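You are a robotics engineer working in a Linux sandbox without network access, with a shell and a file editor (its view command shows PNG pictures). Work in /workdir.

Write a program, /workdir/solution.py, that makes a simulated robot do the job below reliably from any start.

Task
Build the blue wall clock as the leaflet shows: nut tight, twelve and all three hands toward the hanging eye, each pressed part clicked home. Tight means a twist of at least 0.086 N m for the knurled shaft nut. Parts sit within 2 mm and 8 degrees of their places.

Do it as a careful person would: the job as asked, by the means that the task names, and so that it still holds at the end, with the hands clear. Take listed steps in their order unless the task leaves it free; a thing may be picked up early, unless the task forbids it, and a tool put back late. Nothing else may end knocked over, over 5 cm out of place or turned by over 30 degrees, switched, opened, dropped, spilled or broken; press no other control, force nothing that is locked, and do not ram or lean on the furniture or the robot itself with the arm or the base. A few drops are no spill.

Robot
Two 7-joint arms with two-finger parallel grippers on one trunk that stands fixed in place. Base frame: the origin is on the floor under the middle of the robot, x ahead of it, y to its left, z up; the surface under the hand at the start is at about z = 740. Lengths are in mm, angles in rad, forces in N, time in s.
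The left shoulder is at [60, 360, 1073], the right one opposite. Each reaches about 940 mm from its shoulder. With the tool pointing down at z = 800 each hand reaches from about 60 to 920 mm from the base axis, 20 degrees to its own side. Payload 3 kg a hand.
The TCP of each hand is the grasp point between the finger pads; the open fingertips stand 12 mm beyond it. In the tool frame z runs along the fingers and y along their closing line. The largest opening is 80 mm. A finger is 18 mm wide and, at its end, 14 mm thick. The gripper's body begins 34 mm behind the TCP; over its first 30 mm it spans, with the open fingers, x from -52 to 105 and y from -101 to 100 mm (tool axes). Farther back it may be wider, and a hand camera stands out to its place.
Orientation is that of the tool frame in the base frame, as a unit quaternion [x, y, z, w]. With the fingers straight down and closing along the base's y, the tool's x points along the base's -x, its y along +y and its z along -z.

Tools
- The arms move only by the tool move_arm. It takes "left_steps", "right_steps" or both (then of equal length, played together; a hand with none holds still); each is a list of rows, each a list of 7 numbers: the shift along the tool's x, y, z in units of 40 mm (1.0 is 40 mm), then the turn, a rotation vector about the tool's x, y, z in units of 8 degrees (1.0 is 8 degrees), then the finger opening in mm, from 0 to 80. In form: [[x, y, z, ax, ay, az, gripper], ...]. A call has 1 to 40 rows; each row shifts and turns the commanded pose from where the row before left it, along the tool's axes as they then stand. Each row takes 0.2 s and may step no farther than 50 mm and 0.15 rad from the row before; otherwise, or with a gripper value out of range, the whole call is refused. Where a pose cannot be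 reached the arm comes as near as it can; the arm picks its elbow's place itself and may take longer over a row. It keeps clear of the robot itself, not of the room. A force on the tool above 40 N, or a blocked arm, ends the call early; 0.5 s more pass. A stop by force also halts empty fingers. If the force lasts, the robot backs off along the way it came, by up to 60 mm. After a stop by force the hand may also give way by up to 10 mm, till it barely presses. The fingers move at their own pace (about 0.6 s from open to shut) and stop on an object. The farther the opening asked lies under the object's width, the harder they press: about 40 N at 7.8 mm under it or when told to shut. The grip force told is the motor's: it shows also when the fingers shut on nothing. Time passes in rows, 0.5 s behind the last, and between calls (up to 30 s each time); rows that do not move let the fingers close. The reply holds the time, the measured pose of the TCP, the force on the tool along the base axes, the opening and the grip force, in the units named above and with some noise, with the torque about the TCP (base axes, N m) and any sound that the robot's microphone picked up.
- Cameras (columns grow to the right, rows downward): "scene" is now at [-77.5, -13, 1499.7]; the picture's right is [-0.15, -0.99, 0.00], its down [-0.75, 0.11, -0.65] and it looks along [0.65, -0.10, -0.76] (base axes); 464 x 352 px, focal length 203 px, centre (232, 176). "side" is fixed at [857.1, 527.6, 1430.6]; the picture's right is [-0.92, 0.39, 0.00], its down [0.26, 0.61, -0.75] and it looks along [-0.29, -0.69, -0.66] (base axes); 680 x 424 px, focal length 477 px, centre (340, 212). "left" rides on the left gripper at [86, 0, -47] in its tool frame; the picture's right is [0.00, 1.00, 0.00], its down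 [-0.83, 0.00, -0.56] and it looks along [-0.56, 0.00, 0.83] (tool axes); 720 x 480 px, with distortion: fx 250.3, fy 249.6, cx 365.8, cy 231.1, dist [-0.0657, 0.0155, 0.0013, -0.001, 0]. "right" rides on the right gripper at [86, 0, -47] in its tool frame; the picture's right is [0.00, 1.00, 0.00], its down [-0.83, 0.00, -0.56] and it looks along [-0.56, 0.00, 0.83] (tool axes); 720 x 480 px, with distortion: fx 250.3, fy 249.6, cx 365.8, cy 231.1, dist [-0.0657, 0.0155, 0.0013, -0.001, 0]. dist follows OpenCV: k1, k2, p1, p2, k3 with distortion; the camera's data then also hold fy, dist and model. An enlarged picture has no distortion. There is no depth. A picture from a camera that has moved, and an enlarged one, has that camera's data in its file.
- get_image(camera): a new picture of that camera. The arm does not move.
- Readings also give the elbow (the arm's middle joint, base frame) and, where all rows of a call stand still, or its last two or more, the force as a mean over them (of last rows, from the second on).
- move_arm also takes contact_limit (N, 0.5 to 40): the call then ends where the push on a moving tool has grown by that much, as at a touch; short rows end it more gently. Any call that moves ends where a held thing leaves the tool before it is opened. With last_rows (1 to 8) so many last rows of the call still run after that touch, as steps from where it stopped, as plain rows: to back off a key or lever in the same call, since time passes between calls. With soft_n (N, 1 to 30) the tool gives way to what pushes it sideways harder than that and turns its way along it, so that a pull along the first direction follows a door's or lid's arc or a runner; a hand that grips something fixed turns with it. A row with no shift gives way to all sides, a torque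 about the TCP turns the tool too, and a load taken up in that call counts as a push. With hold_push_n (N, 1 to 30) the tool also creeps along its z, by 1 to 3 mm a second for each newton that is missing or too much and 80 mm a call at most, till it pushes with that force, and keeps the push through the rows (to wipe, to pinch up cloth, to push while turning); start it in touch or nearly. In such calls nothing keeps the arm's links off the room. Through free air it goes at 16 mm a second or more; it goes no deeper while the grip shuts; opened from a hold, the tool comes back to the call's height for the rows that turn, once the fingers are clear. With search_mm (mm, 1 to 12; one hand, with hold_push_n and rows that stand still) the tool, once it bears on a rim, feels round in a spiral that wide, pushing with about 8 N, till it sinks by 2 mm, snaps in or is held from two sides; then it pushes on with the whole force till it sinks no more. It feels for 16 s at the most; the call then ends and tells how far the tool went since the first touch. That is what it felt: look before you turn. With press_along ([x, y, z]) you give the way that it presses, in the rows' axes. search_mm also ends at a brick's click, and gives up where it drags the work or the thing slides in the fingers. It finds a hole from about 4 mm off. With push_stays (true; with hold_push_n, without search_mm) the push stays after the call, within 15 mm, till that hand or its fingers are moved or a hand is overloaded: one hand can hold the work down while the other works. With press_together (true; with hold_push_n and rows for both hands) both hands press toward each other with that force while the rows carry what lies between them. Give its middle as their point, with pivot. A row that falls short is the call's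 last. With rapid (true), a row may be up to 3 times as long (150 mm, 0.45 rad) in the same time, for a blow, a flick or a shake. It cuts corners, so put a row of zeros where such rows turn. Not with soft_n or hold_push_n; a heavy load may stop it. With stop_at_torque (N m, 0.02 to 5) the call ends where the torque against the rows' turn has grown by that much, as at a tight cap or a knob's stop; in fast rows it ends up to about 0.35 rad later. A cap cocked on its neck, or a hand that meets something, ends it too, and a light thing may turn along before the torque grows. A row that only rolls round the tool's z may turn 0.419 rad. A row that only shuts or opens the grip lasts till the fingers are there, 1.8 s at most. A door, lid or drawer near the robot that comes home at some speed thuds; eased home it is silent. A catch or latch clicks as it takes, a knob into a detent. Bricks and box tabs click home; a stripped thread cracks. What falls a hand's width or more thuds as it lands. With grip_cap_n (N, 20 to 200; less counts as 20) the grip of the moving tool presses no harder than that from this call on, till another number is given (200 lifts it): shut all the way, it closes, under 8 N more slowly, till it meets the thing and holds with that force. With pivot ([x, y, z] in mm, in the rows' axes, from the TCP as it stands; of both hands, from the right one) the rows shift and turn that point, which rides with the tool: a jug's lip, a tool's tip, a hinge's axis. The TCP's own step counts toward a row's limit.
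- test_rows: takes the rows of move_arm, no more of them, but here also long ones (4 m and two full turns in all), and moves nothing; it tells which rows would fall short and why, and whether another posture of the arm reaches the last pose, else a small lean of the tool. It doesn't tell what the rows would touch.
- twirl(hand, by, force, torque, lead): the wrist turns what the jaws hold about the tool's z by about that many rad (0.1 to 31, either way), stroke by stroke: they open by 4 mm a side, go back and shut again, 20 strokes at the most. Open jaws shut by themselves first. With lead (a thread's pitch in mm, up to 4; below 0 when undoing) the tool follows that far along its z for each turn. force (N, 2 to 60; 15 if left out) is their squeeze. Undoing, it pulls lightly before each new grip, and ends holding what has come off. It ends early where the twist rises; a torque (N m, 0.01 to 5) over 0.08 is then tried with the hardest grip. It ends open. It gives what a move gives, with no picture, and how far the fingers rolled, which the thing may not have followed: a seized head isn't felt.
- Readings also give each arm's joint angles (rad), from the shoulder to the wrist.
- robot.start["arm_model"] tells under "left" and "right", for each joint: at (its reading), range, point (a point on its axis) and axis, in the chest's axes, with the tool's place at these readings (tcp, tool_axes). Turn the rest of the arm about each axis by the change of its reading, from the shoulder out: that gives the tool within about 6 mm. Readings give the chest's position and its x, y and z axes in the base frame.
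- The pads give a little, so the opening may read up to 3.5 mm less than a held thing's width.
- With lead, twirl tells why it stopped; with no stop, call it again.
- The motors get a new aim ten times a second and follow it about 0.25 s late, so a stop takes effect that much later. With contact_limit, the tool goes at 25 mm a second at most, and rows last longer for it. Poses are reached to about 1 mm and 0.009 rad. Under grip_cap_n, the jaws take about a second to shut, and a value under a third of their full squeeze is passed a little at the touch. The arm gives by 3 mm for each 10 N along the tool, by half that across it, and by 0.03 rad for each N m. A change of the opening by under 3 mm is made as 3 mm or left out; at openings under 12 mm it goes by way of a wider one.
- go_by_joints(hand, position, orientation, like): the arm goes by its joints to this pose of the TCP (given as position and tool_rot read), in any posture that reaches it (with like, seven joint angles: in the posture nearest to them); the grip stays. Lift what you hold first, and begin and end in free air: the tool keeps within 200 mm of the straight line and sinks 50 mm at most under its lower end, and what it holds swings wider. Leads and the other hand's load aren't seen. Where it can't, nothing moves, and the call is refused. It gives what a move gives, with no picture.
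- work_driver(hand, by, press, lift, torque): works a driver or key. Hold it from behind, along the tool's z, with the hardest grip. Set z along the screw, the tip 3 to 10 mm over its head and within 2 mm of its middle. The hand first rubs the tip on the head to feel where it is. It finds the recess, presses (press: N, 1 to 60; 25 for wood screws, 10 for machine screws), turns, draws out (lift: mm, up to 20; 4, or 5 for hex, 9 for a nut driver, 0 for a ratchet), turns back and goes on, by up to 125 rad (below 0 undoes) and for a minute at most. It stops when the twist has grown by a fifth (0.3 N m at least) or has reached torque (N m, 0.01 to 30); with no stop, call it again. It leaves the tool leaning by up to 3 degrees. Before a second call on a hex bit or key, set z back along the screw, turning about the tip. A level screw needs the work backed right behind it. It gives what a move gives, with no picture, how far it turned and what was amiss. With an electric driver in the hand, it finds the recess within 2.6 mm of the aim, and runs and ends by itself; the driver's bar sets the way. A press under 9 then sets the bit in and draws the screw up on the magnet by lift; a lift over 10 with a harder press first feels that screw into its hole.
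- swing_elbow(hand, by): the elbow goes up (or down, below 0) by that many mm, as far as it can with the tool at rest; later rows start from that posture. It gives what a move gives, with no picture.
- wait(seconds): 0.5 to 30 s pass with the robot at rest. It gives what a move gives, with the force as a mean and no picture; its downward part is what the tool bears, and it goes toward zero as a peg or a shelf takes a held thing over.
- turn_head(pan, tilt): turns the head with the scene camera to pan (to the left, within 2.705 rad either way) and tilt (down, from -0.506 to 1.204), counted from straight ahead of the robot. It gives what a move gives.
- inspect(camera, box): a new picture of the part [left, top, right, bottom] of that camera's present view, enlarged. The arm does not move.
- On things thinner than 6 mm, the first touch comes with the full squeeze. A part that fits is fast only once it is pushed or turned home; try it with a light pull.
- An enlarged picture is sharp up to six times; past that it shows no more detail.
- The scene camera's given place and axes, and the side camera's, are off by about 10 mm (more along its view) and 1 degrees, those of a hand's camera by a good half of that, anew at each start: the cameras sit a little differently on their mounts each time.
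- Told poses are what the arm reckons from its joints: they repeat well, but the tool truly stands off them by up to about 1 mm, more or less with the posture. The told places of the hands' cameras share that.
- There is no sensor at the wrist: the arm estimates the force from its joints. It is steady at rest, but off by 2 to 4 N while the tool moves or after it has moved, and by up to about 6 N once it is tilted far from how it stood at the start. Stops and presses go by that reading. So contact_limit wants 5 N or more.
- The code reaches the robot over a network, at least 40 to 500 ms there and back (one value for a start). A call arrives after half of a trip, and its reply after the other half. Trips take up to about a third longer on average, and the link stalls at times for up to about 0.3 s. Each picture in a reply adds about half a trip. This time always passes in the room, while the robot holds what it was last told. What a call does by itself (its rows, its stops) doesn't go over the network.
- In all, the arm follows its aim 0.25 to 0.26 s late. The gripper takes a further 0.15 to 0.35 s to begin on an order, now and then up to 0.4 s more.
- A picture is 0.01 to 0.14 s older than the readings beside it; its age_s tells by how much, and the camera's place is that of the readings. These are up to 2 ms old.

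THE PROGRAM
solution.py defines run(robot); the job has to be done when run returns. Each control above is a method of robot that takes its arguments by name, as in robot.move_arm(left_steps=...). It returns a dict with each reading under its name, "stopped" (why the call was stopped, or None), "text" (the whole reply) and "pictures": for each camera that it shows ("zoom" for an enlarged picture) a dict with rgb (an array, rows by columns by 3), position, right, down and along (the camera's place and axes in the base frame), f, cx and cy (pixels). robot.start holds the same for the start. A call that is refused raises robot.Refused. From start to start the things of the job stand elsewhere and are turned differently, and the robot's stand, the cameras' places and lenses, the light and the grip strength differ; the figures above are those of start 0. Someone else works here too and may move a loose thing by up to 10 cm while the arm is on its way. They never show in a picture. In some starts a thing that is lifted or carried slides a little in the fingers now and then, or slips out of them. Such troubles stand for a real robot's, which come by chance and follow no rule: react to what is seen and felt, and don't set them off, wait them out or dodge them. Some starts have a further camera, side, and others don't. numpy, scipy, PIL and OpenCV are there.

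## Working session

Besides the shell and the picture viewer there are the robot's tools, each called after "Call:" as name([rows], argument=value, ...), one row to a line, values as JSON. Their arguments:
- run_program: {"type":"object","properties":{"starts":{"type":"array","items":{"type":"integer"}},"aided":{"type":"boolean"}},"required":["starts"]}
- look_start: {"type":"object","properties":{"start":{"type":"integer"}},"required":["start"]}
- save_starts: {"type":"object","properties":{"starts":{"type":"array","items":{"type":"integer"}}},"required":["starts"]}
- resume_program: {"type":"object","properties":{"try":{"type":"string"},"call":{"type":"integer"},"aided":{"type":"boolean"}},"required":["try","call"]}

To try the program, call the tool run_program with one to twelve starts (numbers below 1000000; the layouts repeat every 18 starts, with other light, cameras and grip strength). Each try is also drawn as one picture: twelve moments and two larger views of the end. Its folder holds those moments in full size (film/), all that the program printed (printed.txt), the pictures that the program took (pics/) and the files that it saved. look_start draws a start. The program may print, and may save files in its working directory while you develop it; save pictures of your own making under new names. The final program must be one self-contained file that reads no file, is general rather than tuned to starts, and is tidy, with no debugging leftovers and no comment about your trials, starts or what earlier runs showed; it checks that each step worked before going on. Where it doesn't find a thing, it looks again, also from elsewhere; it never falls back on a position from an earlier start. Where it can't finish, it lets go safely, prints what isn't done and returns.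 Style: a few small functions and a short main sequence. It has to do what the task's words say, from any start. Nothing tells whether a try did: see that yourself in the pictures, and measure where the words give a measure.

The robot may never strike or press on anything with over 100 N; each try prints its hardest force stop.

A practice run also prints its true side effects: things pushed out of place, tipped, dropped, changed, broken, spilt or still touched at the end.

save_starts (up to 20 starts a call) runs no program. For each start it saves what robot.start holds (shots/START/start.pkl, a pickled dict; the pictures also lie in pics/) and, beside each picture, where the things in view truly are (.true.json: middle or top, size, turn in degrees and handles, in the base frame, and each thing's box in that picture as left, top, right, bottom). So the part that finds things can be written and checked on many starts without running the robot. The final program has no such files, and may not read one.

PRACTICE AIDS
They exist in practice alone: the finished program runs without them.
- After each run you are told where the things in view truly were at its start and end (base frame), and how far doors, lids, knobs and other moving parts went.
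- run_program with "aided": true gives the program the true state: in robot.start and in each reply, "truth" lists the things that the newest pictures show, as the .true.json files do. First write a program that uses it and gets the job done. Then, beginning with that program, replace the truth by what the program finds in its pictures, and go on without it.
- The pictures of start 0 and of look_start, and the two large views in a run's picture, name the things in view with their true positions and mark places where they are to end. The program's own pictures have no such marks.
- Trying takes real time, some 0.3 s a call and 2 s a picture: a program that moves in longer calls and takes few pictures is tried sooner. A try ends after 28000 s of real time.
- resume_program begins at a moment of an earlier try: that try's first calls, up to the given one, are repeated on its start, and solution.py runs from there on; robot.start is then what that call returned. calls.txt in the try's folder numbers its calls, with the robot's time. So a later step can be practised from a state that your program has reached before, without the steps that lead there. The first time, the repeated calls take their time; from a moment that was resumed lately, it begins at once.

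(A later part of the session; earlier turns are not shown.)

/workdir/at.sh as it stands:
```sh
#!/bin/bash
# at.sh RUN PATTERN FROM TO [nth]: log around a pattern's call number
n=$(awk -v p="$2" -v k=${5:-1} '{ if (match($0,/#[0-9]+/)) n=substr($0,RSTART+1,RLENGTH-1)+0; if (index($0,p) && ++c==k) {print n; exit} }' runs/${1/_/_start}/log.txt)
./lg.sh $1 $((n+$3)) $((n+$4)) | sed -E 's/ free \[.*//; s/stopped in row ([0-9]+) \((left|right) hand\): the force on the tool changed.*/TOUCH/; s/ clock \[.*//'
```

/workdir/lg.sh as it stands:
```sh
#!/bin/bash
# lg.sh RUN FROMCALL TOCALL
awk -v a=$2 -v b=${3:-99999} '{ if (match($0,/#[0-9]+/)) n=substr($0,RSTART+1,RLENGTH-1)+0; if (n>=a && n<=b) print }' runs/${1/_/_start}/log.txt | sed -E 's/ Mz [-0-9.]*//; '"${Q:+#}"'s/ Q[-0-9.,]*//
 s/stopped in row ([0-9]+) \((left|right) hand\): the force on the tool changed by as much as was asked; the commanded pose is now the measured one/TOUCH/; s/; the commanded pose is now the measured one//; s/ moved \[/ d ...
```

```bash
cd /workdir && W=175 ./at.sh 022_141 "build_in bezel" 0 42 | grep -v likely
```

```text
see#638 height_in_seat sweep hand [625.02 -41.02 783.81 | -85.3] q0.92 d[-0.31 -0.71 -1.03 | 2.8]
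   check z 0.17
   sounds sweep hand ['snap']
==== #638 build_in bezel
==== #638 grab bezel
  #639 r [732.5 -231.5 869.5 | 89.4] w20.3/20 g0 F 0.5 -1.0 0.8
see#640 sight_up bezel [730.23 -268.42 739.52 | 84.6] q0.96 d[0.59 1.96 0.84 | -4.7]
  #641 r [737.9 -189.5 778.8 | 84.7] w20.3/20 g0 F 1.2 -0.4 0.6
see#642 sight_up bezel [730.03 -268.42 740.34 | 83.9] q0.55 d[-0.02 0.2 0.82 | -0.6]
  #643 r [738.2 -190.7 768.4 | 84.2] w20.3/20 g0 F -0.5 -0.9 0.6
  #644 r [737.1 -190.4 768.7 | 84.2] w20.3/20 g0 F 1.1 -1.1 -0.3
  #645 r [737.3 -190.3 755.3 | 84.2] w20.3/20 g0 F 0.2 -1.5 -0.1 contact=8
  #646 r [737.2 -190.2 754.2 | 84.2] w7.4/0 g48 F -0.1 -1.0 0.0 grip_ca=200.0
  #647 r [737.2 -190.2 754.2 | 84.2] w7.4/0 g48 F -0.2 -1.1 0.0
   grabbed [730.16 -268.3 740.21 | 84.6] cost 61 right
hand#648 bezel [-83.27 -1.34 -13.65 | 0.6 -5.0 0.5] q0.78 was [-78.41 -0.98 -14.0 | 0.4]
  #649 r [737.4 -190.1 764.0 | 84.2] w7.4/0 g48 F -0.5 -0.2 -1.6
==== #649 insert bezel
  #650 r [625.1 1.3 879.6 | 91.3] w7.4/0 g48 F 0.3 -0.9 0.0
see#651 see_clock dial [625.72 -41.05 767.24 | -88.1] q0.75 d[-0.26 -0.02 0.31 | 0.0]
hand#652 bezel [-83.1 -2.0 -13.67 | 1.3 -4.8 1.0] q0.77 was [-83.27 -1.34 -13.65 | 0.6 -5.0 0.5]
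  #653 r [623.5 42.3 808.1 | 90.4 4.7 -1.0] w7.4/0 g48 F -0.5 -1.2 0.3
hand#654 bezel [-83.26 -2.38 -13.72 | 1.5 -5.0 1.3] q0.78 was [-83.1 -2.0 -13.67 | 1.3 -4.8 1.0]
  #655 r [621.7 43.9 797.8 | 90.3 5.1 -1.7] w7.4/0 g48 F 0.2 -1.2 -0.7
  #656 r [622.5 42.9 796.9 | 90.3 5.0 -1.6] w7.4/0 g48 F -0.7 -1.1 -2.2
  #657 r [622.5 43.0 797.7 | 90.3 5.0 -1.6] w7.4/0 g48 F 0.0 -1.2 -1.7
   off after settle [0.06 0.03 14.96 | -179.9]
  #658 r [623.6 42.3 787.8 | 90.2 5.4 -1.9] w7.4/0 g48 F -0.2 -0.7 -1.6 contact=6 | TOUCH
   off after lower [0.84 1.02 5.68 | -180.0 0.5 -0.4]
  #659 r [621.8 43.9 781.1 | 88.6 5.9 -2.1] w7.4/0 g48 F -3.0 1.0 7.1 hold_pu=8 search_=3 | the right tool went since the first touch: [-1.6, 1.3, -6.1]
   off after stay [-0.8 -3.08 -0.34 | 178.4 1.0 -0.6]
  #660 r [622.0 43.8 781.1 | 88.6 6.0 -2.2] w7.4/0 g48 F -2.6 1.0 7.1
  #661 r [622.0 43.7 781.1 | 89.1 5.7 -2.1] w7.4/0 g48 F -0.1 2.4 3.8
  #662 r [622.0 43.7 781.0 | 89.1 5.8 -2.0] w13.7/13 g0 F 0.8 -1.1 0.3
  #663 r [622.3 40.7 813.6 | 89.1 5.9 -2.1] w13.7/13 g0 F -0.7 -0.7 0.0
==== #663 fasten bezel
==== #663 height_in_seat bezel
see#664 see_clock dial [622.41 -45.34 766.89 | -87.5] q0.69 d[4.17 -3.45 -0.35 | 0.5]
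see#665 height_in_seat bezel [621.39 -44.32 778.32 | -90.9] q0.49 d[-1.06 -0.98 -0.27 | -3.4]
   check z 2.23
==== #665 push_home bezel
  #666 r [665.6 -42.9 881.3 | 2.4] w60.1/60 g0 F 1.0 -0.5 0.5
see#667 see_clock dial [622.1 -44.53 767.15 | -87.5] q0.65 d[-0.82 -0.27 0.26 | 0.0]
  #668 r [621.9 -44.3 825.6 | 2.4] w60.1/60 g0 F 0.1 -0.7 0.0
  #669 r [622.0 -44.4 817.6 | 2.4] w60.1/60 g0 F 0.4 -0.1 0.2
  #670 r [622.3 -45.3 814.7 | 2.4 -0.1 -0.5] w60.1/60 g0 F 1.0 -1.5 1.8
  #671 r [622.2 -44.0 815.1 | 2.4 0.0 -0.5] w60.1/60 g0 F 0.0 -2.7 2.4
  #672 r [622.2 -44.3 813.2 | 2.4 -0.1 -0.5] w60.1/60 g0 F 0.5 0.0 0.8 contact=6 | TOUCH
   tips after lower [-0.13 0.13 24.85 | 89.9 -0.1 -0.5]
  #673 r [622.0 -44.5 812.7 | 2.4 -0.2 -0.5] w60.1/60 g0 F 0.7 -1.1 4.8
  #674 r [622.5 -44.6 812.7 | 2.4 -0.2 -0.6] w60.1/60 g1 F -0.1 -1.9 9.1
  #675 r [622.7 -45.4 811.9 | 2.4 -0.2 -0.8] w60.5/60 g1 F -1.6 -3.4 14.0
  #676 r [622.7 -45.3 811.9 | 2.4 -0.3 -0.8] w60.5/60 g1 F -0.8 -3.0 16.0
  #677 r [622.7 -45.3 811.8 | 2.4 -0.4 -0.8] w60.5/60 g1 F -1.9 -2.1 21.0
  #678 r [622.5 -44.7 811.4 | 2.4 -0.6 -0.7] w60.1/60 g0 F 0.7 0.5 23.6  | heard: snap
  #679 r [622.6 -44.7 811.3 | 2.4 -0.6 -0.9] w60.1/60 g0 F -1.0 -1.2 28.1
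  #680 r [622.6 -44.6 811.2 | 2.4 -0.6 -1.0] w60.1/60 g0 F -2.7 -2.1 32.2
```

```bash
cd /workdir && python3 sh.py 500 3 022_141:642,648,654 022_127:601,607,613; grep -h "hand#.* bezel" runs/0{19,20,22}_start*/log.txt | sed -E 's/ free.*//' | cut -c1-140
```

```text
hand#794 bezel [77.67 0.04 -14.98 | -179.5 -1.3 -1.3] q0.62 was [78.56 -0.84 -14.55 | -179.9 0.1 0.2]
hand#799 bezel [77.59 0.10 -14.92 | -179.3 -1.3 -1.1] q0.44 was [77.67 0.04 -14.98 | -179.5 -1.3 -1.3]
hand#801 bezel [77.70 0.12 -14.90 | -179.3 -1.0 -1.1] q0.62 was [77.59 0.10 -14.92 | -179.3 -1.3 -1.1]
hand#753 bezel [77.27 -0.01 -14.14 | -179.7 -0.2 -0.0] q0.51 was [78.36 -0.16 -15.42 | -179.9 -0.4 0.0]
hand#758 bezel [77.16 -0.34 -14.76 | -179.9 -0.1 -0.7] q0.63 was [77.27 -0.01 -14.14 | -179.7 -0.2 -0.0]
hand#760 bezel [77.31 -0.41 -14.89 | -179.9 -0.0 -0.6] q0.61 was [77.16 -0.34 -14.76 | -179.9 -0.1 -0.7]
hand#732 bezel [78.37 -0.08 -14.98 | -179.8 0.2 -0.7] q0.60 was [78.73 -0.71 -15.42 | 179.6 -0.1 0.2]
hand#737 bezel [78.04 0.23 -15.10 | -179.7 -0.1 -1.6] q0.35 was [78.37 -0.08 -14.98 | -179.8 0.2 -0.7]
hand#739 bezel [78.04 0.23 -15.10 | -179.7 -0.1 -1.6] q0.28 was [78.04 0.23 -15.10 | -179.7 -0.1 -1.6]
hand#678 bezel [78.40 0.29 -14.13 | 179.8 -0.2 0.0] q0.77 was [78.52 0.16 -14.63 | -179.7 -0.1 0.2]
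hand#682 bezel [77.41 0.39 -13.72 | 179.7 -0.5 -0.0] q0.72 was [78.40 0.29 -14.13 | 179.8 -0.2 0.0]
hand#684 bezel [77.22 0.43 -13.60 | 179.7 -0.5 -0.1] q0.69 was [77.41 0.39 -13.72 | 179.7 -0.5 -0.0]
hand#700 bezel [78.02 -0.25 -15.27 | -179.8 -0.2 0.2] q0.64 was [78.72 -0.12 -15.72 | -180.0 -0.2 -0.0]
hand#704 bezel [78.05 -0.30 -15.20 | -179.9 -0.1 0.3] q0.55 was [78.02 -0.25 -15.27 | -179.8 -0.2 0.2]
hand#706 bezel [78.05 -0.30 -15.20 | -179.9 -0.1 0.3] q0.05 was [78.05 -0.30 -15.20 | -179.9 -0.1 0.3]
hand#698 bezel [77.74 0.47 -15.06 | -179.6 -1.1 -1.6] q0.54 was [78.87 0.01 -14.88 | -179.9 0.1 -0.2]
hand#702 bezel [77.78 0.51 -15.00 | -179.5 -1.1 -1.9] q0.43 was [77.74 0.47 -15.06 | -179.6 -1.1 -1.6]
hand#704 bezel [77.74 0.41 -14.74 | -179.6 -0.8 -1.7] q0.46 was [77.78 0.51 -15.00 | -179.5 -1.1 -1.9]
hand#653 bezel [78.46 0.30 -14.10 | 179.7 0.7 0.6] q0.80 was [78.55 0.10 -14.44 | 179.6 0.3 -0.2]
hand#657 bezel [77.66 0.58 -13.78 | 179.9 0.1 0.3] q0.80 was [78.46 0.30 -14.10 | 179.7 0.7 0.6]
hand#659 bezel [77.85 0.11 -14.19 | 179.5 -0.1 0.7] q0.67 was [77.66 0.58 -13.78 | 179.9 0.1 0.3]
hand#618 bezel [79.05 0.12 -15.50 | 179.5 -0.1 -0.2] q0.74 was [78.66 0.05 -14.53 | -179.8 0.3 -0.2]
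hand#622 bezel [79.07 0.05 -15.55 | 179.4 -0.2 -0.1] q0.63 was [79.05 0.12 -15.50 | 179.5 -0.1 -0.2]
hand#624 bezel [79.06 0.05 -15.56 | 179.4 -0.2 -0.2] q0.54 was [79.07 0.05 -15.55 | 179.4 -0.2 -0.1]
hand#708 bezel [-83.31 0.96 -16.51 | -0.1 -5.2 -0.3] q0.73 was [-79.37 1.02 -14.68 | -0.6 0.3 0.2]
hand#712 bezel [-82.89 1.00 -16.48 | -0.2 -4.7 -0.4] q0.65 was [-83.31 0.96 -16.51 | -0.1 -5.2 -0.3]
hand#714 bezel [-83.24 0.78 -16.53 | 0.0 -5.1 -0.2] q0.69 was [-82.89 1.00 -16.48 | -0.2 -4.7 -0.4]
hand#768 bezel [77.89 -1.06 -17.73 | 179.7 -1.6 1.1] q0.70 was [77.39 -0.82 -17.42 | 179.9 -1.6 0.6]
hand#772 bezel [77.97 -0.80 -17.94 | 179.9 -1.7 1.0] q0.59 was [77.89 -1.06 -17.73 | 179.7 -1.6 1.1]
hand#774 bezel [78.04 -0.60 -18.02 | 180.0 -1.7 0.8] q0.67 was [77.97 -0.80 -17.94 | 179.9 -1.7 1.0]
hand#707 bezel [77.39 -0.46 -15.62 | -179.8 -0.1 1.2] q0.68 was [77.94 -0.09 -15.86 | -179.6 -0.0 0.2]
hand#711 bezel [77.37 -0.44 -15.59 | -179.7 -0.1 1.3] q0.56 was [77.39 -0.46 -15.62 | -179.8 -0.1 1.2]
hand#713 bezel [77.37 -0.45 -15.71 | -179.7 0.0 1.4] q0.60 was [77.37 -0.44 -15.59 | -179.7 -0.1 1.3]
hand#622 bezel [78.46 -0.04 -14.93 | -179.8 -0.3 0.1] q0.71 was [78.14 -0.53 -14.81 | 179.6 0.1 0.1]
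hand#626 bezel [78.64 -0.05 -14.88 | -179.9 -0.2 0.0] q0.47 was [78.46 -0.04 -14.93 | -179.8 -0.3 0.1]
hand#628 bezel [78.17 -0.09 -14.85 | -179.9 -0.4 0.1] q0.60 was [78.64 -0.05 -14.88 | -179.9 -0.2 0.0]
hand#607 bezel [-84.43 -3.08 -18.15 | 2.1 -2.9 1.9] q0.61 was [-78.77 -0.58 -15.18 | 0.1 0.3 -0.0]
hand#611 bezel [-85.66 -2.10 -18.83 | 2.6 -4.4 1.5] q0.58 was [-84.43 -3.08 -18.15 | 2.1 -2.9 1.9]
hand#613 bezel [-85.15 -2.25 -19.63 | 2.9 -5.0 1.9] q0.69 was [-85.66 -2.10 -18.83 | 2.6 -4.4 1.5]
hand#659 bezel [78.26 0.36 -15.45 | -179.3 -0.2 -0.0] q0.38 was [78.28 0.37 -15.33 | -179.6 -0.0 -0.2]
hand#663 bezel [78.88 0.22 -15.55 | -179.5 0.1 -0.0] q0.44 was [78.26 0.36 -15.45 | -179.3 -0.2 -0.0]
hand#665 bezel [78.38 0.18 -15.17 | -179.4 -0.2 0.3] q0.48 was [78.88 0.22 -15.55 | -179.5 0.1 -0.0]
hand#656 bezel [77.68 -0.24 -13.30 | 179.4 -0.5 0.2] q0.69 was [78.67 -0.36 -14.26 | 179.8 -0.2 0.3]
hand#660 bezel [77.40 -0.05 -13.14 | 179.5 -0.5 0.2] q0.58 was [77.68 -0.24 -13.30 | 179.4 -0.5 0.2]
hand#662 bezel [77.76 -0.19 -13.28 | 179.5 -0.5 0.4] q0.58 was [77.40 -0.05 -13.14 | 179.5 -0.5 0.2]
hand#648 bezel [-83.27 -1.34 -13.65 | 0.6 -5.0 0.5] q0.78 was [-78.41 -0.98 -14.00 | 0.4 -0.0 -0.2]
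hand#652 bezel [-83.10 -2.00 -13.67 | 1.3 -4.8 1.0] q0.77 was [-83.27 -1.34 -13.65 | 0.6 -5.0 0.5]
hand#654 bezel [-83.26 -2.38 -13.72 | 1.5 -5.0 1.3] q0.78 was [-83.10 -2.00 -13.67 | 1.3 -4.8 1.0]
hand#685 bezel [77.99 0.60 -14.52 | -180.0 -0.1 -0.3] q0.58 was [78.41 0.92 -14.92 | -179.9 -0.1 -0.1]
hand#689 bezel [77.75 0.57 -14.42 | -180.0 -0.3 -0.1] q0.57 was [77.99 0.60 -14.52 | -180.0 -0.1 -0.3]
hand#691 bezel [78.04 0.61 -14.49 | -179.9 -0.3 -0.1] q0.60 was [77.75 0.57 -14.42 | -180.0 -0.3 -0.1]
```

View /tmp/a.png

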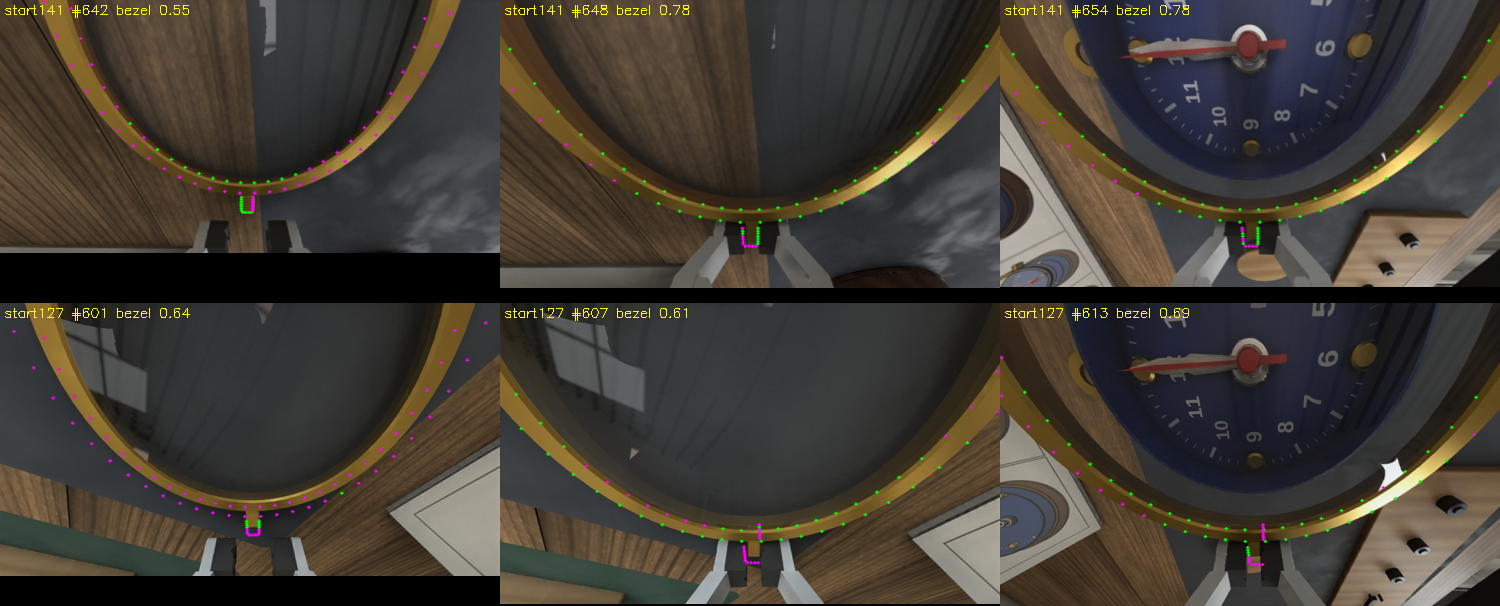

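```bash
cd /workdir && W=140 ./at.sh 022_126 "insert nut" 0 105 | grep -v "likely\|off after\|tips after" | sed -E 's/hold_pu=10//; s/ d\[.*//; s/see_clock //' | awk '{printf "%s%s", $0, (/^see/ ? "\n" : (/hold|w16/ ? " ; " : "\n"))}' | cut -c1-330 | head -90
```

```text
  #241 r [560.8 61.8 777.3 | 45.4] w16.8/0 g49 F 0.1 0.5 0.7 ; ==== #241 insert nut
  #242 r [732.7 -13.8 805.5 | 27.8] w16.8/0 g49 F 0.9 1.8 0.2 ; see#243 dial [733.0 -13.66 765.95 | -107.6] q0.94
hand#244 nut [0.06 -0.02 -8.89 | -0.4 -1.0 -0.0] q1.0 was [0.08 -0.03 -8.91 | -0.4 -0.7 -0.0]
  #245 r [732.4 -13.8 793.7 | 27.9] w16.8/0 g49 F 0.2 1.4 0.3 ;   #246 r [732.5 -14.0 780.2 | 27.8] w16.8/0 g49 F -0.6 0.9 -0.2 contact=6 | TOUCH ;   #247 r [732.5 -14.0 780.2 | 27.8] w16.8/0 g49 F -0.6 0.8 0.0 ;   #248 r [732.6 -14.0 780.2 | 27.8] w22.8/23 g0 F -0.5 0.9 -0.2
  #249 r [733.2 -13.8 815.2 | 27.8] w22.8/23 g0 F -0.1 2.4 -0.4
==== #249 fasten nut
==== #249 height_in_seat nut
see#250 dial [732.65 -14.04 766.27 | -107.6] q1.0
see#251 height_in_seat nut [731.29 -14.62 772.66 | -107.6] q0.94
   check z 5.59
==== #251 screw_down nut
  #252 r [732.4 -13.6 785.2 | 127.2] w27.8/28 g0 F -0.1 1.8 -0.2
  #253 r [732.8 -13.7 782.0 | 127.2] w27.8/28 g0 F 0.2 1.7 0.9
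  #254 r [732.7 -13.8 782.1 | 127.1] w16.6/0 g49 F -0.1 1.1 0.9 grip_ca=200 ;   #255 r [732.7 -13.7 782.1 | 127.2] w16.6/0 g49 F -4.1 -1.1 9.9  ;   #256 r [732.6 -13.8 782.0 | 52.6 -0.5 0.0] w16.6/0 g49 F -6.0 -1.7 7.9  ; see#257 dial [732.69 -13.91 766.17 | -107.7] q0.91
  #258 r [732.8 -13.7 781.7 | -22.7] w16.8/0 g49 F -5.0 -2.5 9.2  ; see#259 dial [732.8 -13.84 766.09 | -107.6] q0.92
  #260 r [732.8 -13.7 781.5 | -97.7] w16.8/0 g49 F -4.3 -2.4 11.7  ; see#261 dial [732.91 -13.85 766.11 | -107.6] q0.95
  #262 r [731.5 -12.0 778.9 | -104.6 0.3 -0.5] w16.6/0 g49 F -0.2 3.9 -1.1  | right hand out of reach, approached as far as the ar ; see#263 dial [731.52 -12.94 766.01 | -108.2] q0.93
  #264 r [731.3 -12.5 778.9 | -104.6 0.3 -0.5] w16.6/0 g49 F -0.5 3.8 -1.1 ;   #265 r [731.6 -12.7 779.0 | -104.6 0.2 -0.7] w28.6/29 g0 F -0.1 2.5 -0.8
  #266 r [730.8 -12.0 813.6 | -104.6 0.2 -0.7] w28.6/29 g0 F 1.1 0.5 1.6
==== #266 height_in_seat nut
see#267 dial [731.13 -13.29 766.26 | -108.3] q0.98
see#268 height_in_seat nut [730.97 -11.9 772.1 | -108.3] q0.92
   check z 5.04
!! nut: it is not down yet
==== #268 recover nut
  #269 r [731.1 -12.3 813.5 | -104.6 0.2 -0.7] w28.6/29 g0 F 1.2 0.3 1.7 seconds=0.6
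  #270 r [731.1 -12.3 813.5 | -104.6 0.2 -0.7] w28.6/29 g0 F 1.2 0.3 1.7
  #271 r [731.1 -12.3 813.5 | -104.6 0.2 -0.7] w34.6/35 g0 F 1.2 0.3 1.8
  #272 r [731.5 -13.5 848.4 | -104.6 0.2 -0.7] w34.6/35 g0 F -0.5 0.1 -0.1
   truth [('knurled shaft nut', [731.0, -13.0, 773.0], 16.0, 0)]
==== #272 fasten nut
==== #272 height_in_seat nut
see#273 dial [731.06 -13.67 765.71 | -108.3] q0.99
see#274 height_in_seat nut [730.98 -12.52 771.87 | -108.3] q0.97
   check z 5.36
==== #274 screw_down nut
  #275 r [731.0 -13.0 785.7 | 127.1] w27.6/28 g0 F 0.3 0.8 0.7
  #276 r [730.9 -12.8 782.4 | 127.0] w27.6/28 g0 F -0.6 1.3 0.6
  #277 r [731.1 -13.8 781.6 | 127.0] w27.6/28 g0 F -0.8 1.9 0.5
  #278 r [731.0 -13.8 781.7 | 127.5] w16.8/0 g49 F -0.9 2.1 0.4 grip_ca=200 ;   #279 r [731.1 -13.8 781.6 | 127.6] w16.8/0 g49 F -5.6 -0.5 9.4  ;   #280 r [730.9 -13.6 781.4 | 52.2] w16.8/0 g49 F -5.9 -1.5 9.8  ; see#281 dial [731.25 -13.68 766.13 | -108.2] q0.94
  #282 r [730.9 -13.3 781.2 | -22.6] w16.8/0 g49 F -4.4 -0.4 10.4  ; see#283 dial [731.31 -13.59 766.1 | -108.2] q0.92
  #284 r [731.5 -13.0 781.1 | -97.7] w16.8/0 g50 F -3.0 -0.1 8.7  ; see#285 dial [731.72 -13.45 766.18 | -108.3] q0.95
  #286 r [729.9 -12.4 778.8 | -106.3 -0.5 -0.3] w16.6/0 g49 F -3.9 0.6 4.2  | right hand out of reach, approached as far as the ar ; see#287 dial [730.15 -12.87 765.97 | -108.8] q0.94
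  #288 r [729.9 -12.4 778.8 | -106.3 -0.5 -0.3] w16.6/0 g49 F -2.5 3.2 3.4 ;   #289 r [730.1 -13.0 778.0 | -106.3 -0.5 -0.3] w28.6/29 g0 F -1.5 1.4 0.5
  #290 r [730.2 -13.5 812.6 | -106.3 -0.5 -0.3] w28.6/29 g0 F -0.7 1.4 0.1
==== #290 height_in_seat nut
see#291 dial [730.44 -13.43 765.71 | -108.9] q0.97
see#292 height_in_seat nut [730.33 -12.12 771.27 | -108.9] q1.0
   check z 4.76
!! nut: it is not down yet
==== #292 recover nut
  #293 r [730.0 -12.8 812.9 | -106.3 -0.5 -0.3] w28.6/29 g0 F -1.0 1.4 0.5 seconds=0.6
  #294 r [730.0 -12.8 812.9 | -106.3 -0.5 -0.3] w28.6/29 g0 F -1.0 1.5 0.5
  #295 r [730.0 -12.8 812.9 | -106.3 -0.5 -0.3] w34.6/35 g0 F -1.0 1.4 0.5
  #296 r [729.6 -12.8 847.9 | -106.3] w34.6/35 g0 F 0.2 -0.1 -0.5
   truth [('knurled shaft nut', [730.0, -12.0, 773.0], 134.0, 0)]
==== #296 fasten nut
==== #296 height_in_seat nut
see#297 dial [729.95 -12.61 765.5 | -108.8] q0.99
see#298 height_in_seat nut [729.66 -11.47 771.03 | -108.8] q1.0
   check z 4.73
==== #298 screw_down nut
  #299 r [729.8 -13.4 785.6 | 127.4] w27.6/28 g0 F -0.2 1.4 1.4
  #300 r [729.6 -12.5 781.5 | 127.3] w27.6/28 g0 F -0.4 0.9 0.8
  #301 r [729.5 -12.3 781.7 | 127.4] w16.3/0 g49 F -0.5 0.8 1.4 grip_ca=200 ;   #302 r [729.6 -12.3 781.6 | 127.4] w16.3/0 g49 F -4.6 -1.4 9.8  ;   #303 r [730.0 -12.2 781.5 | 52.5] w16.3/0 g49 F -5.8 -0.4 9.3  ; see#304 dial [730.14 -12.61 766.09 | -108.8] q0.94
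  #305 r [730.4 -12.6 781.3 | -22.4] w16.3/0 g49 F -2.5 -0.7 12.1  ; see#306 dial [730.44 -12.71 766.01 | -108.8] q0.91
  #307 r [730.3 -12.7 781.2 | -97.4] w16.3/0 g49 F -6.4 -3.5 12.4  ; see#308 dial [730.64 -12.73 766.04 | -108.9] q0.95
  #309 r [729.1 -11.9 781.1 | -108.0] w16.3/0 g49 F -0.7 3.5 2.5  | right hand out of reach, approached as far as the arm can: row ; see#310 dial [729.48 -12.01 765.94 | -109.2] q0.91
  #311 r [729.1 -11.9 781.1 | -108.0] w16.3/0 g49 F -0.4 3.2 1.5 ;   #312 r [729.1 -11.9 781.1 | -108.0] w28.3/28 g0 F 0.0 2.8 0.5
  #313 r [729.0 -11.4 783.8 | 127.3] w28.3/28 g0 F -0.9 1.3 -0.3
  #314 r [728.9 -12.0 782.3 | 127.2] w28.3/28 g0 F -0.4 1.3 0.2
  #315 r [730.0 -11.8 781.3 | 127.2] w28.3/28 g0 F 0.0 1.2 0.1
  #316 r [730.0 -11.9 781.3 | 127.2] w16.6/0 g49 F 0.0 1.1 0.3 grip_ca=200 ;   #317 r [730.2 -11.8 781.2 | 127.2] w16.6/0 g49 F -5.1 -1.5 10.6  ;   #318 r [729.4 -11.8 781.1 | 52.3] w16.6/0 g49 F -3.5 -1.3 9.1  ; see#319 dial [730.12 -11.49 766.19 | -109.1] q0.93
  #320 r [729.3 -10.7 781.0 | -22.3] w16.6/0 g49 F -5.8 0.4 9.7  ; see#321 dial [730.32 -11.19 766.16 | -109.1] q0.91
  #322 r [730.0 -10.6 780.7 | -97.5] w16.6/0 g50 F -2.2 2.2 10.1  ; see#323 dial [730.28 -11.58 766.01 | -109.2] q0.94
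  #324 r [730.4 -10.9 780.7 | -107.2] w16.6/0 g49 F -2.4 0.5 0.1  | right hand out of reach, approached as far as the arm can: row ; see#325 dial [730.51 -11.84 765.98 | -109.9] q0.92
  #326 r [730.4 -10.9 780.7 | -107.2] w16.6/0 g49 F -2.2 0.8 -0.5 ;   #327 r [730.4 -10.9 780.7 | -107.2] w27.6/28 g0 F -1.8 0.3 -0.5
  #328 r [730.8 -10.8 783.9 | 127.3] w27.6/28 g0 F -0.4 2.2 0.7
  #329 r [730.8 -11.6 781.5 | 127.2] w27.6/28 g0 F -0.8 2.4 0.6
  #330 r [730.8 -11.6 781.7 | 127.2] w16.6/0 g49 F -1.0 2.1 0.7 grip_ca=200 ;   #331 r [730.9 -11.5 781.6 | 127.2] w16.6/0 g49 F -5.2 -0.1 9.3  ;   #332 r [730.6 -11.5 781.5 | 52.4] w16.6/0 g49 F -4.7 -3.3 10.6  ; see#333 dial [731.07 -11.51 766.14 | -109.9] q0.95
  #334 r [730.5 -11.1 781.4 | -22.7] w16.6/0 g49 F -2.2 1.5 8.9  ; see#335 dial [731.1 -11.41 766.18 | -109.9] q0.92
  #336 r [731.0 -10.9 781.3 | -97.9] w16.6/0 g48 F -2.8 0.3 8.7  ; see#337 dial [731.31 -11.47 766.23 | -109.9] q0.93
  #338 r [729.1 -10.2 780.3 | -108.6] w16.6/0 g50 F -5.4 0.7 5.2  | right hand out of reach, approached as far as the arm can: row ; see#339 dial [729.25 -10.81 766.06 | -110.8] q0.93
  #340 r [729.2 -10.2 780.3 | -108.6] w16.6/0 g50 F -3.7 2.0 4.0 ;   #341 r [729.2 -10.2 780.3 | -108.6] w27.6/28 g0 F 0.0 2.1 0.1
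  #342 r [730.4 -10.4 783.2 | 127.7] w27.6/28 g0 F -2.0 0.8 0.7
  #343 r [729.3 -10.1 782.2 | 127.6] w27.6/28 g0 F -0.9 0.7 1.0
  #344 r [729.4 -11.3 781.0 | 127.6] w27.6/28 g0 F -1.1 0.8 1.2
  #345 r [729.3 -11.2 781.9 | 127.6] w27.6/28 g0 F -1.2 0.7 0.7
  #346 r [729.2 -11.2 781.8 | 127.6] w16.6/0 g49 F -1.5 0.8 0.7 grip_ca=200 ; 
```

```bash
cd /workdir && grep -E "^  #(242|252|256|258|260|262|275|286) " runs/022_start126/log.txt | sed -E 's/ F .*Mz [-0-9.]*//' | cut -c1-330; echo; grep -c "out of reach" runs/022_start*/log.txt; grep -h "out of reach" runs/022_start{4,7,143,141,139,128,127}/log.txt | sed -E 's/ w[0-9].*Mz [-0-9.]*//; s/(right|left) hand out of reach, approached as far as the arm can//' | cut -c1-250 | head -20
```

```text
  #242 t312.0 r [732.70 -13.80 805.50 | 27.8 -0.1 -0.0] w16.8/0 g49 Q0.4,1.0,0.1,1.2,-0.1,0.9,0.0  | 
  #252 t325.2 r [732.40 -13.60 785.20 | 127.2 -0.1 0.1] w27.8/28 g0 Q0.2,1.1,0.4,1.2,-0.4,1.0,-1.6  | 
  #256 t331.3 r [732.60 -13.80 782.00 | 52.6 -0.5 0.0] w16.6/0 g49 Q0.4,1.1,0.2,1.2,-0.2,0.9,-0.4 hold_pu=10 | 
  #258 t333.5 r [732.80 -13.70 781.70 | -22.7 0.1 0.3] w16.8/0 g49 Q0.5,1.0,-0.1,1.2,0.1,0.9,0.8 hold_pu=10 | 
  #260 t335.7 r [732.80 -13.70 781.50 | -97.7 0.3 -0.0] w16.8/0 g49 Q0.7,1.1,-0.3,1.2,0.3,0.9,2.0 hold_pu=10 | 
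  #262 t337.3 r [731.50 -12.00 778.90 | -104.6 0.3 -0.5] w16.6/0 g49 Q0.8,1.1,-0.4,1.2,0.5,1.0,2.1 hold_pu=10 | right hand out of reach, approached as far as the arm can: row 2 (row 2: joint 7 at its end (1 is at the shoulder); short by 0.0 mm and 0.209 rad) | stopped in row 2 (right hand): the force on the tool passed its limit
  #275 t354.9 r [731.00 -13.00 785.70 | 127.1 -0.1 0.1] w27.6/28 g0 Q0.4,1.0,0.2,1.2,-0.2,0.9,-1.7  | 
  #286 t368.2 r [729.90 -12.40 778.80 | -106.3 -0.5 -0.3] w16.6/0 g49 Q0.8,1.1,-0.5,1.2,0.6,1.0,2.1 hold_pu=10 | right hand out of reach, approached as far as the arm can: row 2 (row 2: joint 7 at its end (1 is at the shoulder); short by 0.0 mm and 0.209 rad) | stopped in row 2 (right hand): the force on the tool passed its limi

runs/022_start126/log.txt:6
runs/022_start127/log.txt:0
runs/022_start128/log.txt:0
runs/022_start139/log.txt:0
runs/022_start141/log.txt:0
runs/022_start143/log.txt:0
runs/022_start3/log.txt:0
runs/022_start4/log.txt:8
runs/022_start5/log.txt:0
runs/022_start7/log.txt:2
runs/022_start8/log.txt:0
runs/022_start9/log.txt:0
  #264 t298.7 r [631.70 -1.80 780.90 | -114.2 -0.5 -0.6] Q1.2,1.0,-0.8,1.6,0.9,0.9,2.1 hold_pu=10 | : row 2 (row 2: joint 7 at its end (1 is at the shoulder); short by 0.0 mm and 0.017 rad) | heard: pop | stopped in row 3 (right hand): the force on t
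  #280 t323.4 r [629.60 -2.30 779.80 | -117.2 -0.6 -0.6] Q1.3,1.1,-0.9,1.6,1.0,1.0,2.1 hold_pu=10 | : row 2 (row 2: joint 7 at its end (1 is at the shoulder); short by 0.0 mm and 0.017 rad) | heard: snap | stopped in row 3 (right hand): the force on 
  #304 t354.0 r [628.90 -1.90 781.90 | -121.8 -0.1 -0.6] Q1.4,1.3,-1.1,1.6,1.2,1.1,2.1 hold_pu=10 | : row 2 (row 2: joint 7 at its end (1 is at the shoulder); short by 0.0 mm and 0.017 rad)
  #320 t378.1 r [629.50 -1.20 781.30 | -121.9 -0.1 0.2] Q1.4,1.3,-1.1,1.6,1.2,1.1,2.1 hold_pu=10 | : row 2 (row 2: joint 7 at its end (1 is at the shoulder); short by 0.0 mm and 0.017 rad)
  #336 t402.4 r [629.20 -1.70 781.40 | -122.2 0.2 0.3] Q1.4,1.3,-1.1,1.6,1.3,1.1,2.1 hold_pu=10 | : row 2 (row 2: joint 7 at its end (1 is at the shoulder); short by 0.0 mm and 0.017 rad)
  #350 t425.0 r [629.10 -2.20 781.20 | -122.0 -0.2 0.1] Q1.4,1.3,-1.1,1.6,1.3,1.1,2.1 hold_pu=10 | : row 2 (row 2: joint 7 at its end (1 is at the shoulder); short by 0.0 mm and 0.017 rad)
  #368 t450.8 r [630.30 -0.60 781.50 | -121.8 0.0 0.0] Q1.4,1.3,-1.1,1.6,1.2,1.1,2.1 hold_pu=10 | : row 2 (row 2: joint 7 at its end (1 is at the shoulder); short by 0.0 mm and 0.017 rad)
  #384 t475.5 r [630.80 -0.70 781.20 | -121.2 -0.1 0.1] Q1.4,1.2,-1.1,1.6,1.2,1.1,2.1 hold_pu=10 | : row 2 (row 2: joint 7 at its end (1 is at the shoulder); short by 0.0 mm and 0.035 rad)
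  #134 t118.8 l [343.20 348.40 799.10 | 23.1 0.2 0.0] Q-0.7,0.1,0.6,3.0,-0.5,0.1,0.8  | : row 1 (row 1: joint 4 at its end (1 is at the shoulder); short by 8.0 mm and 0.0 rad)
  #135 t119.5 l [343.30 348.50 798.90 | 23.1 0.1 -0.1] Q-0.7,0.1,0.6,3.0,-0.5,0.1,0.8  | : row 1 (row 1: joint 4 at its end (1 is at the shoulder); short by 24.0 mm and 0.0 rad)
```

```bash
cd /workdir && ls && wc -l src/*.py
```

```text
__pycache__
at.sh
base.py
cmp2.py
dev.py
dialcal.pkl
dialmarks.pkl
dialmarks2.pkl
e1.py
ed.py
fing.pkl
fitb.py
fitb2.py
lay.py
lg.sh
lib.py
mk.sh
mock.py
mock2.py
mont.py
mounts.pkl
mx.sh
old
ov.py
pics
reach.py
replay.py
runs
sh.py
shots
solution.py
src
src_019
src_020
src_021
start0
studcases.pkl
sv.py
t1.py
t10.py
t11.py
t12.py
t13.py
t14.py
t15.py
t16.py
t17.py
t18.py
t19.py
t2.py
t20.py
t21.py
t22.py
t23.py
t24.py
t25.py
t26.py
t27.py
t28.py
t28b.py
t28c.py
t29.py
t3.py
t30.py
t31.py
t32.py
t33.py
t34.py
t4.py
t5.py
t6.py
t7.py
t8.py
t9.py
tri.py
tri2.py
x1.py
x2.py
x3.py
x4.py
x5.py
x6.py
xh.py
y1.py
y2.py
y3.py
y4.py
y5.py
y6.py
  105 src/a_geom.py
  203 src/b_vision.py
   48 src/b_where.py
  125 src/c_models.py
  151 src/c_parts.py
  193 src/d_arm.py
  253 src/e_bench.py
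  299 src/f_steps.py
  114 src/z_debug.py
 1491 total
```

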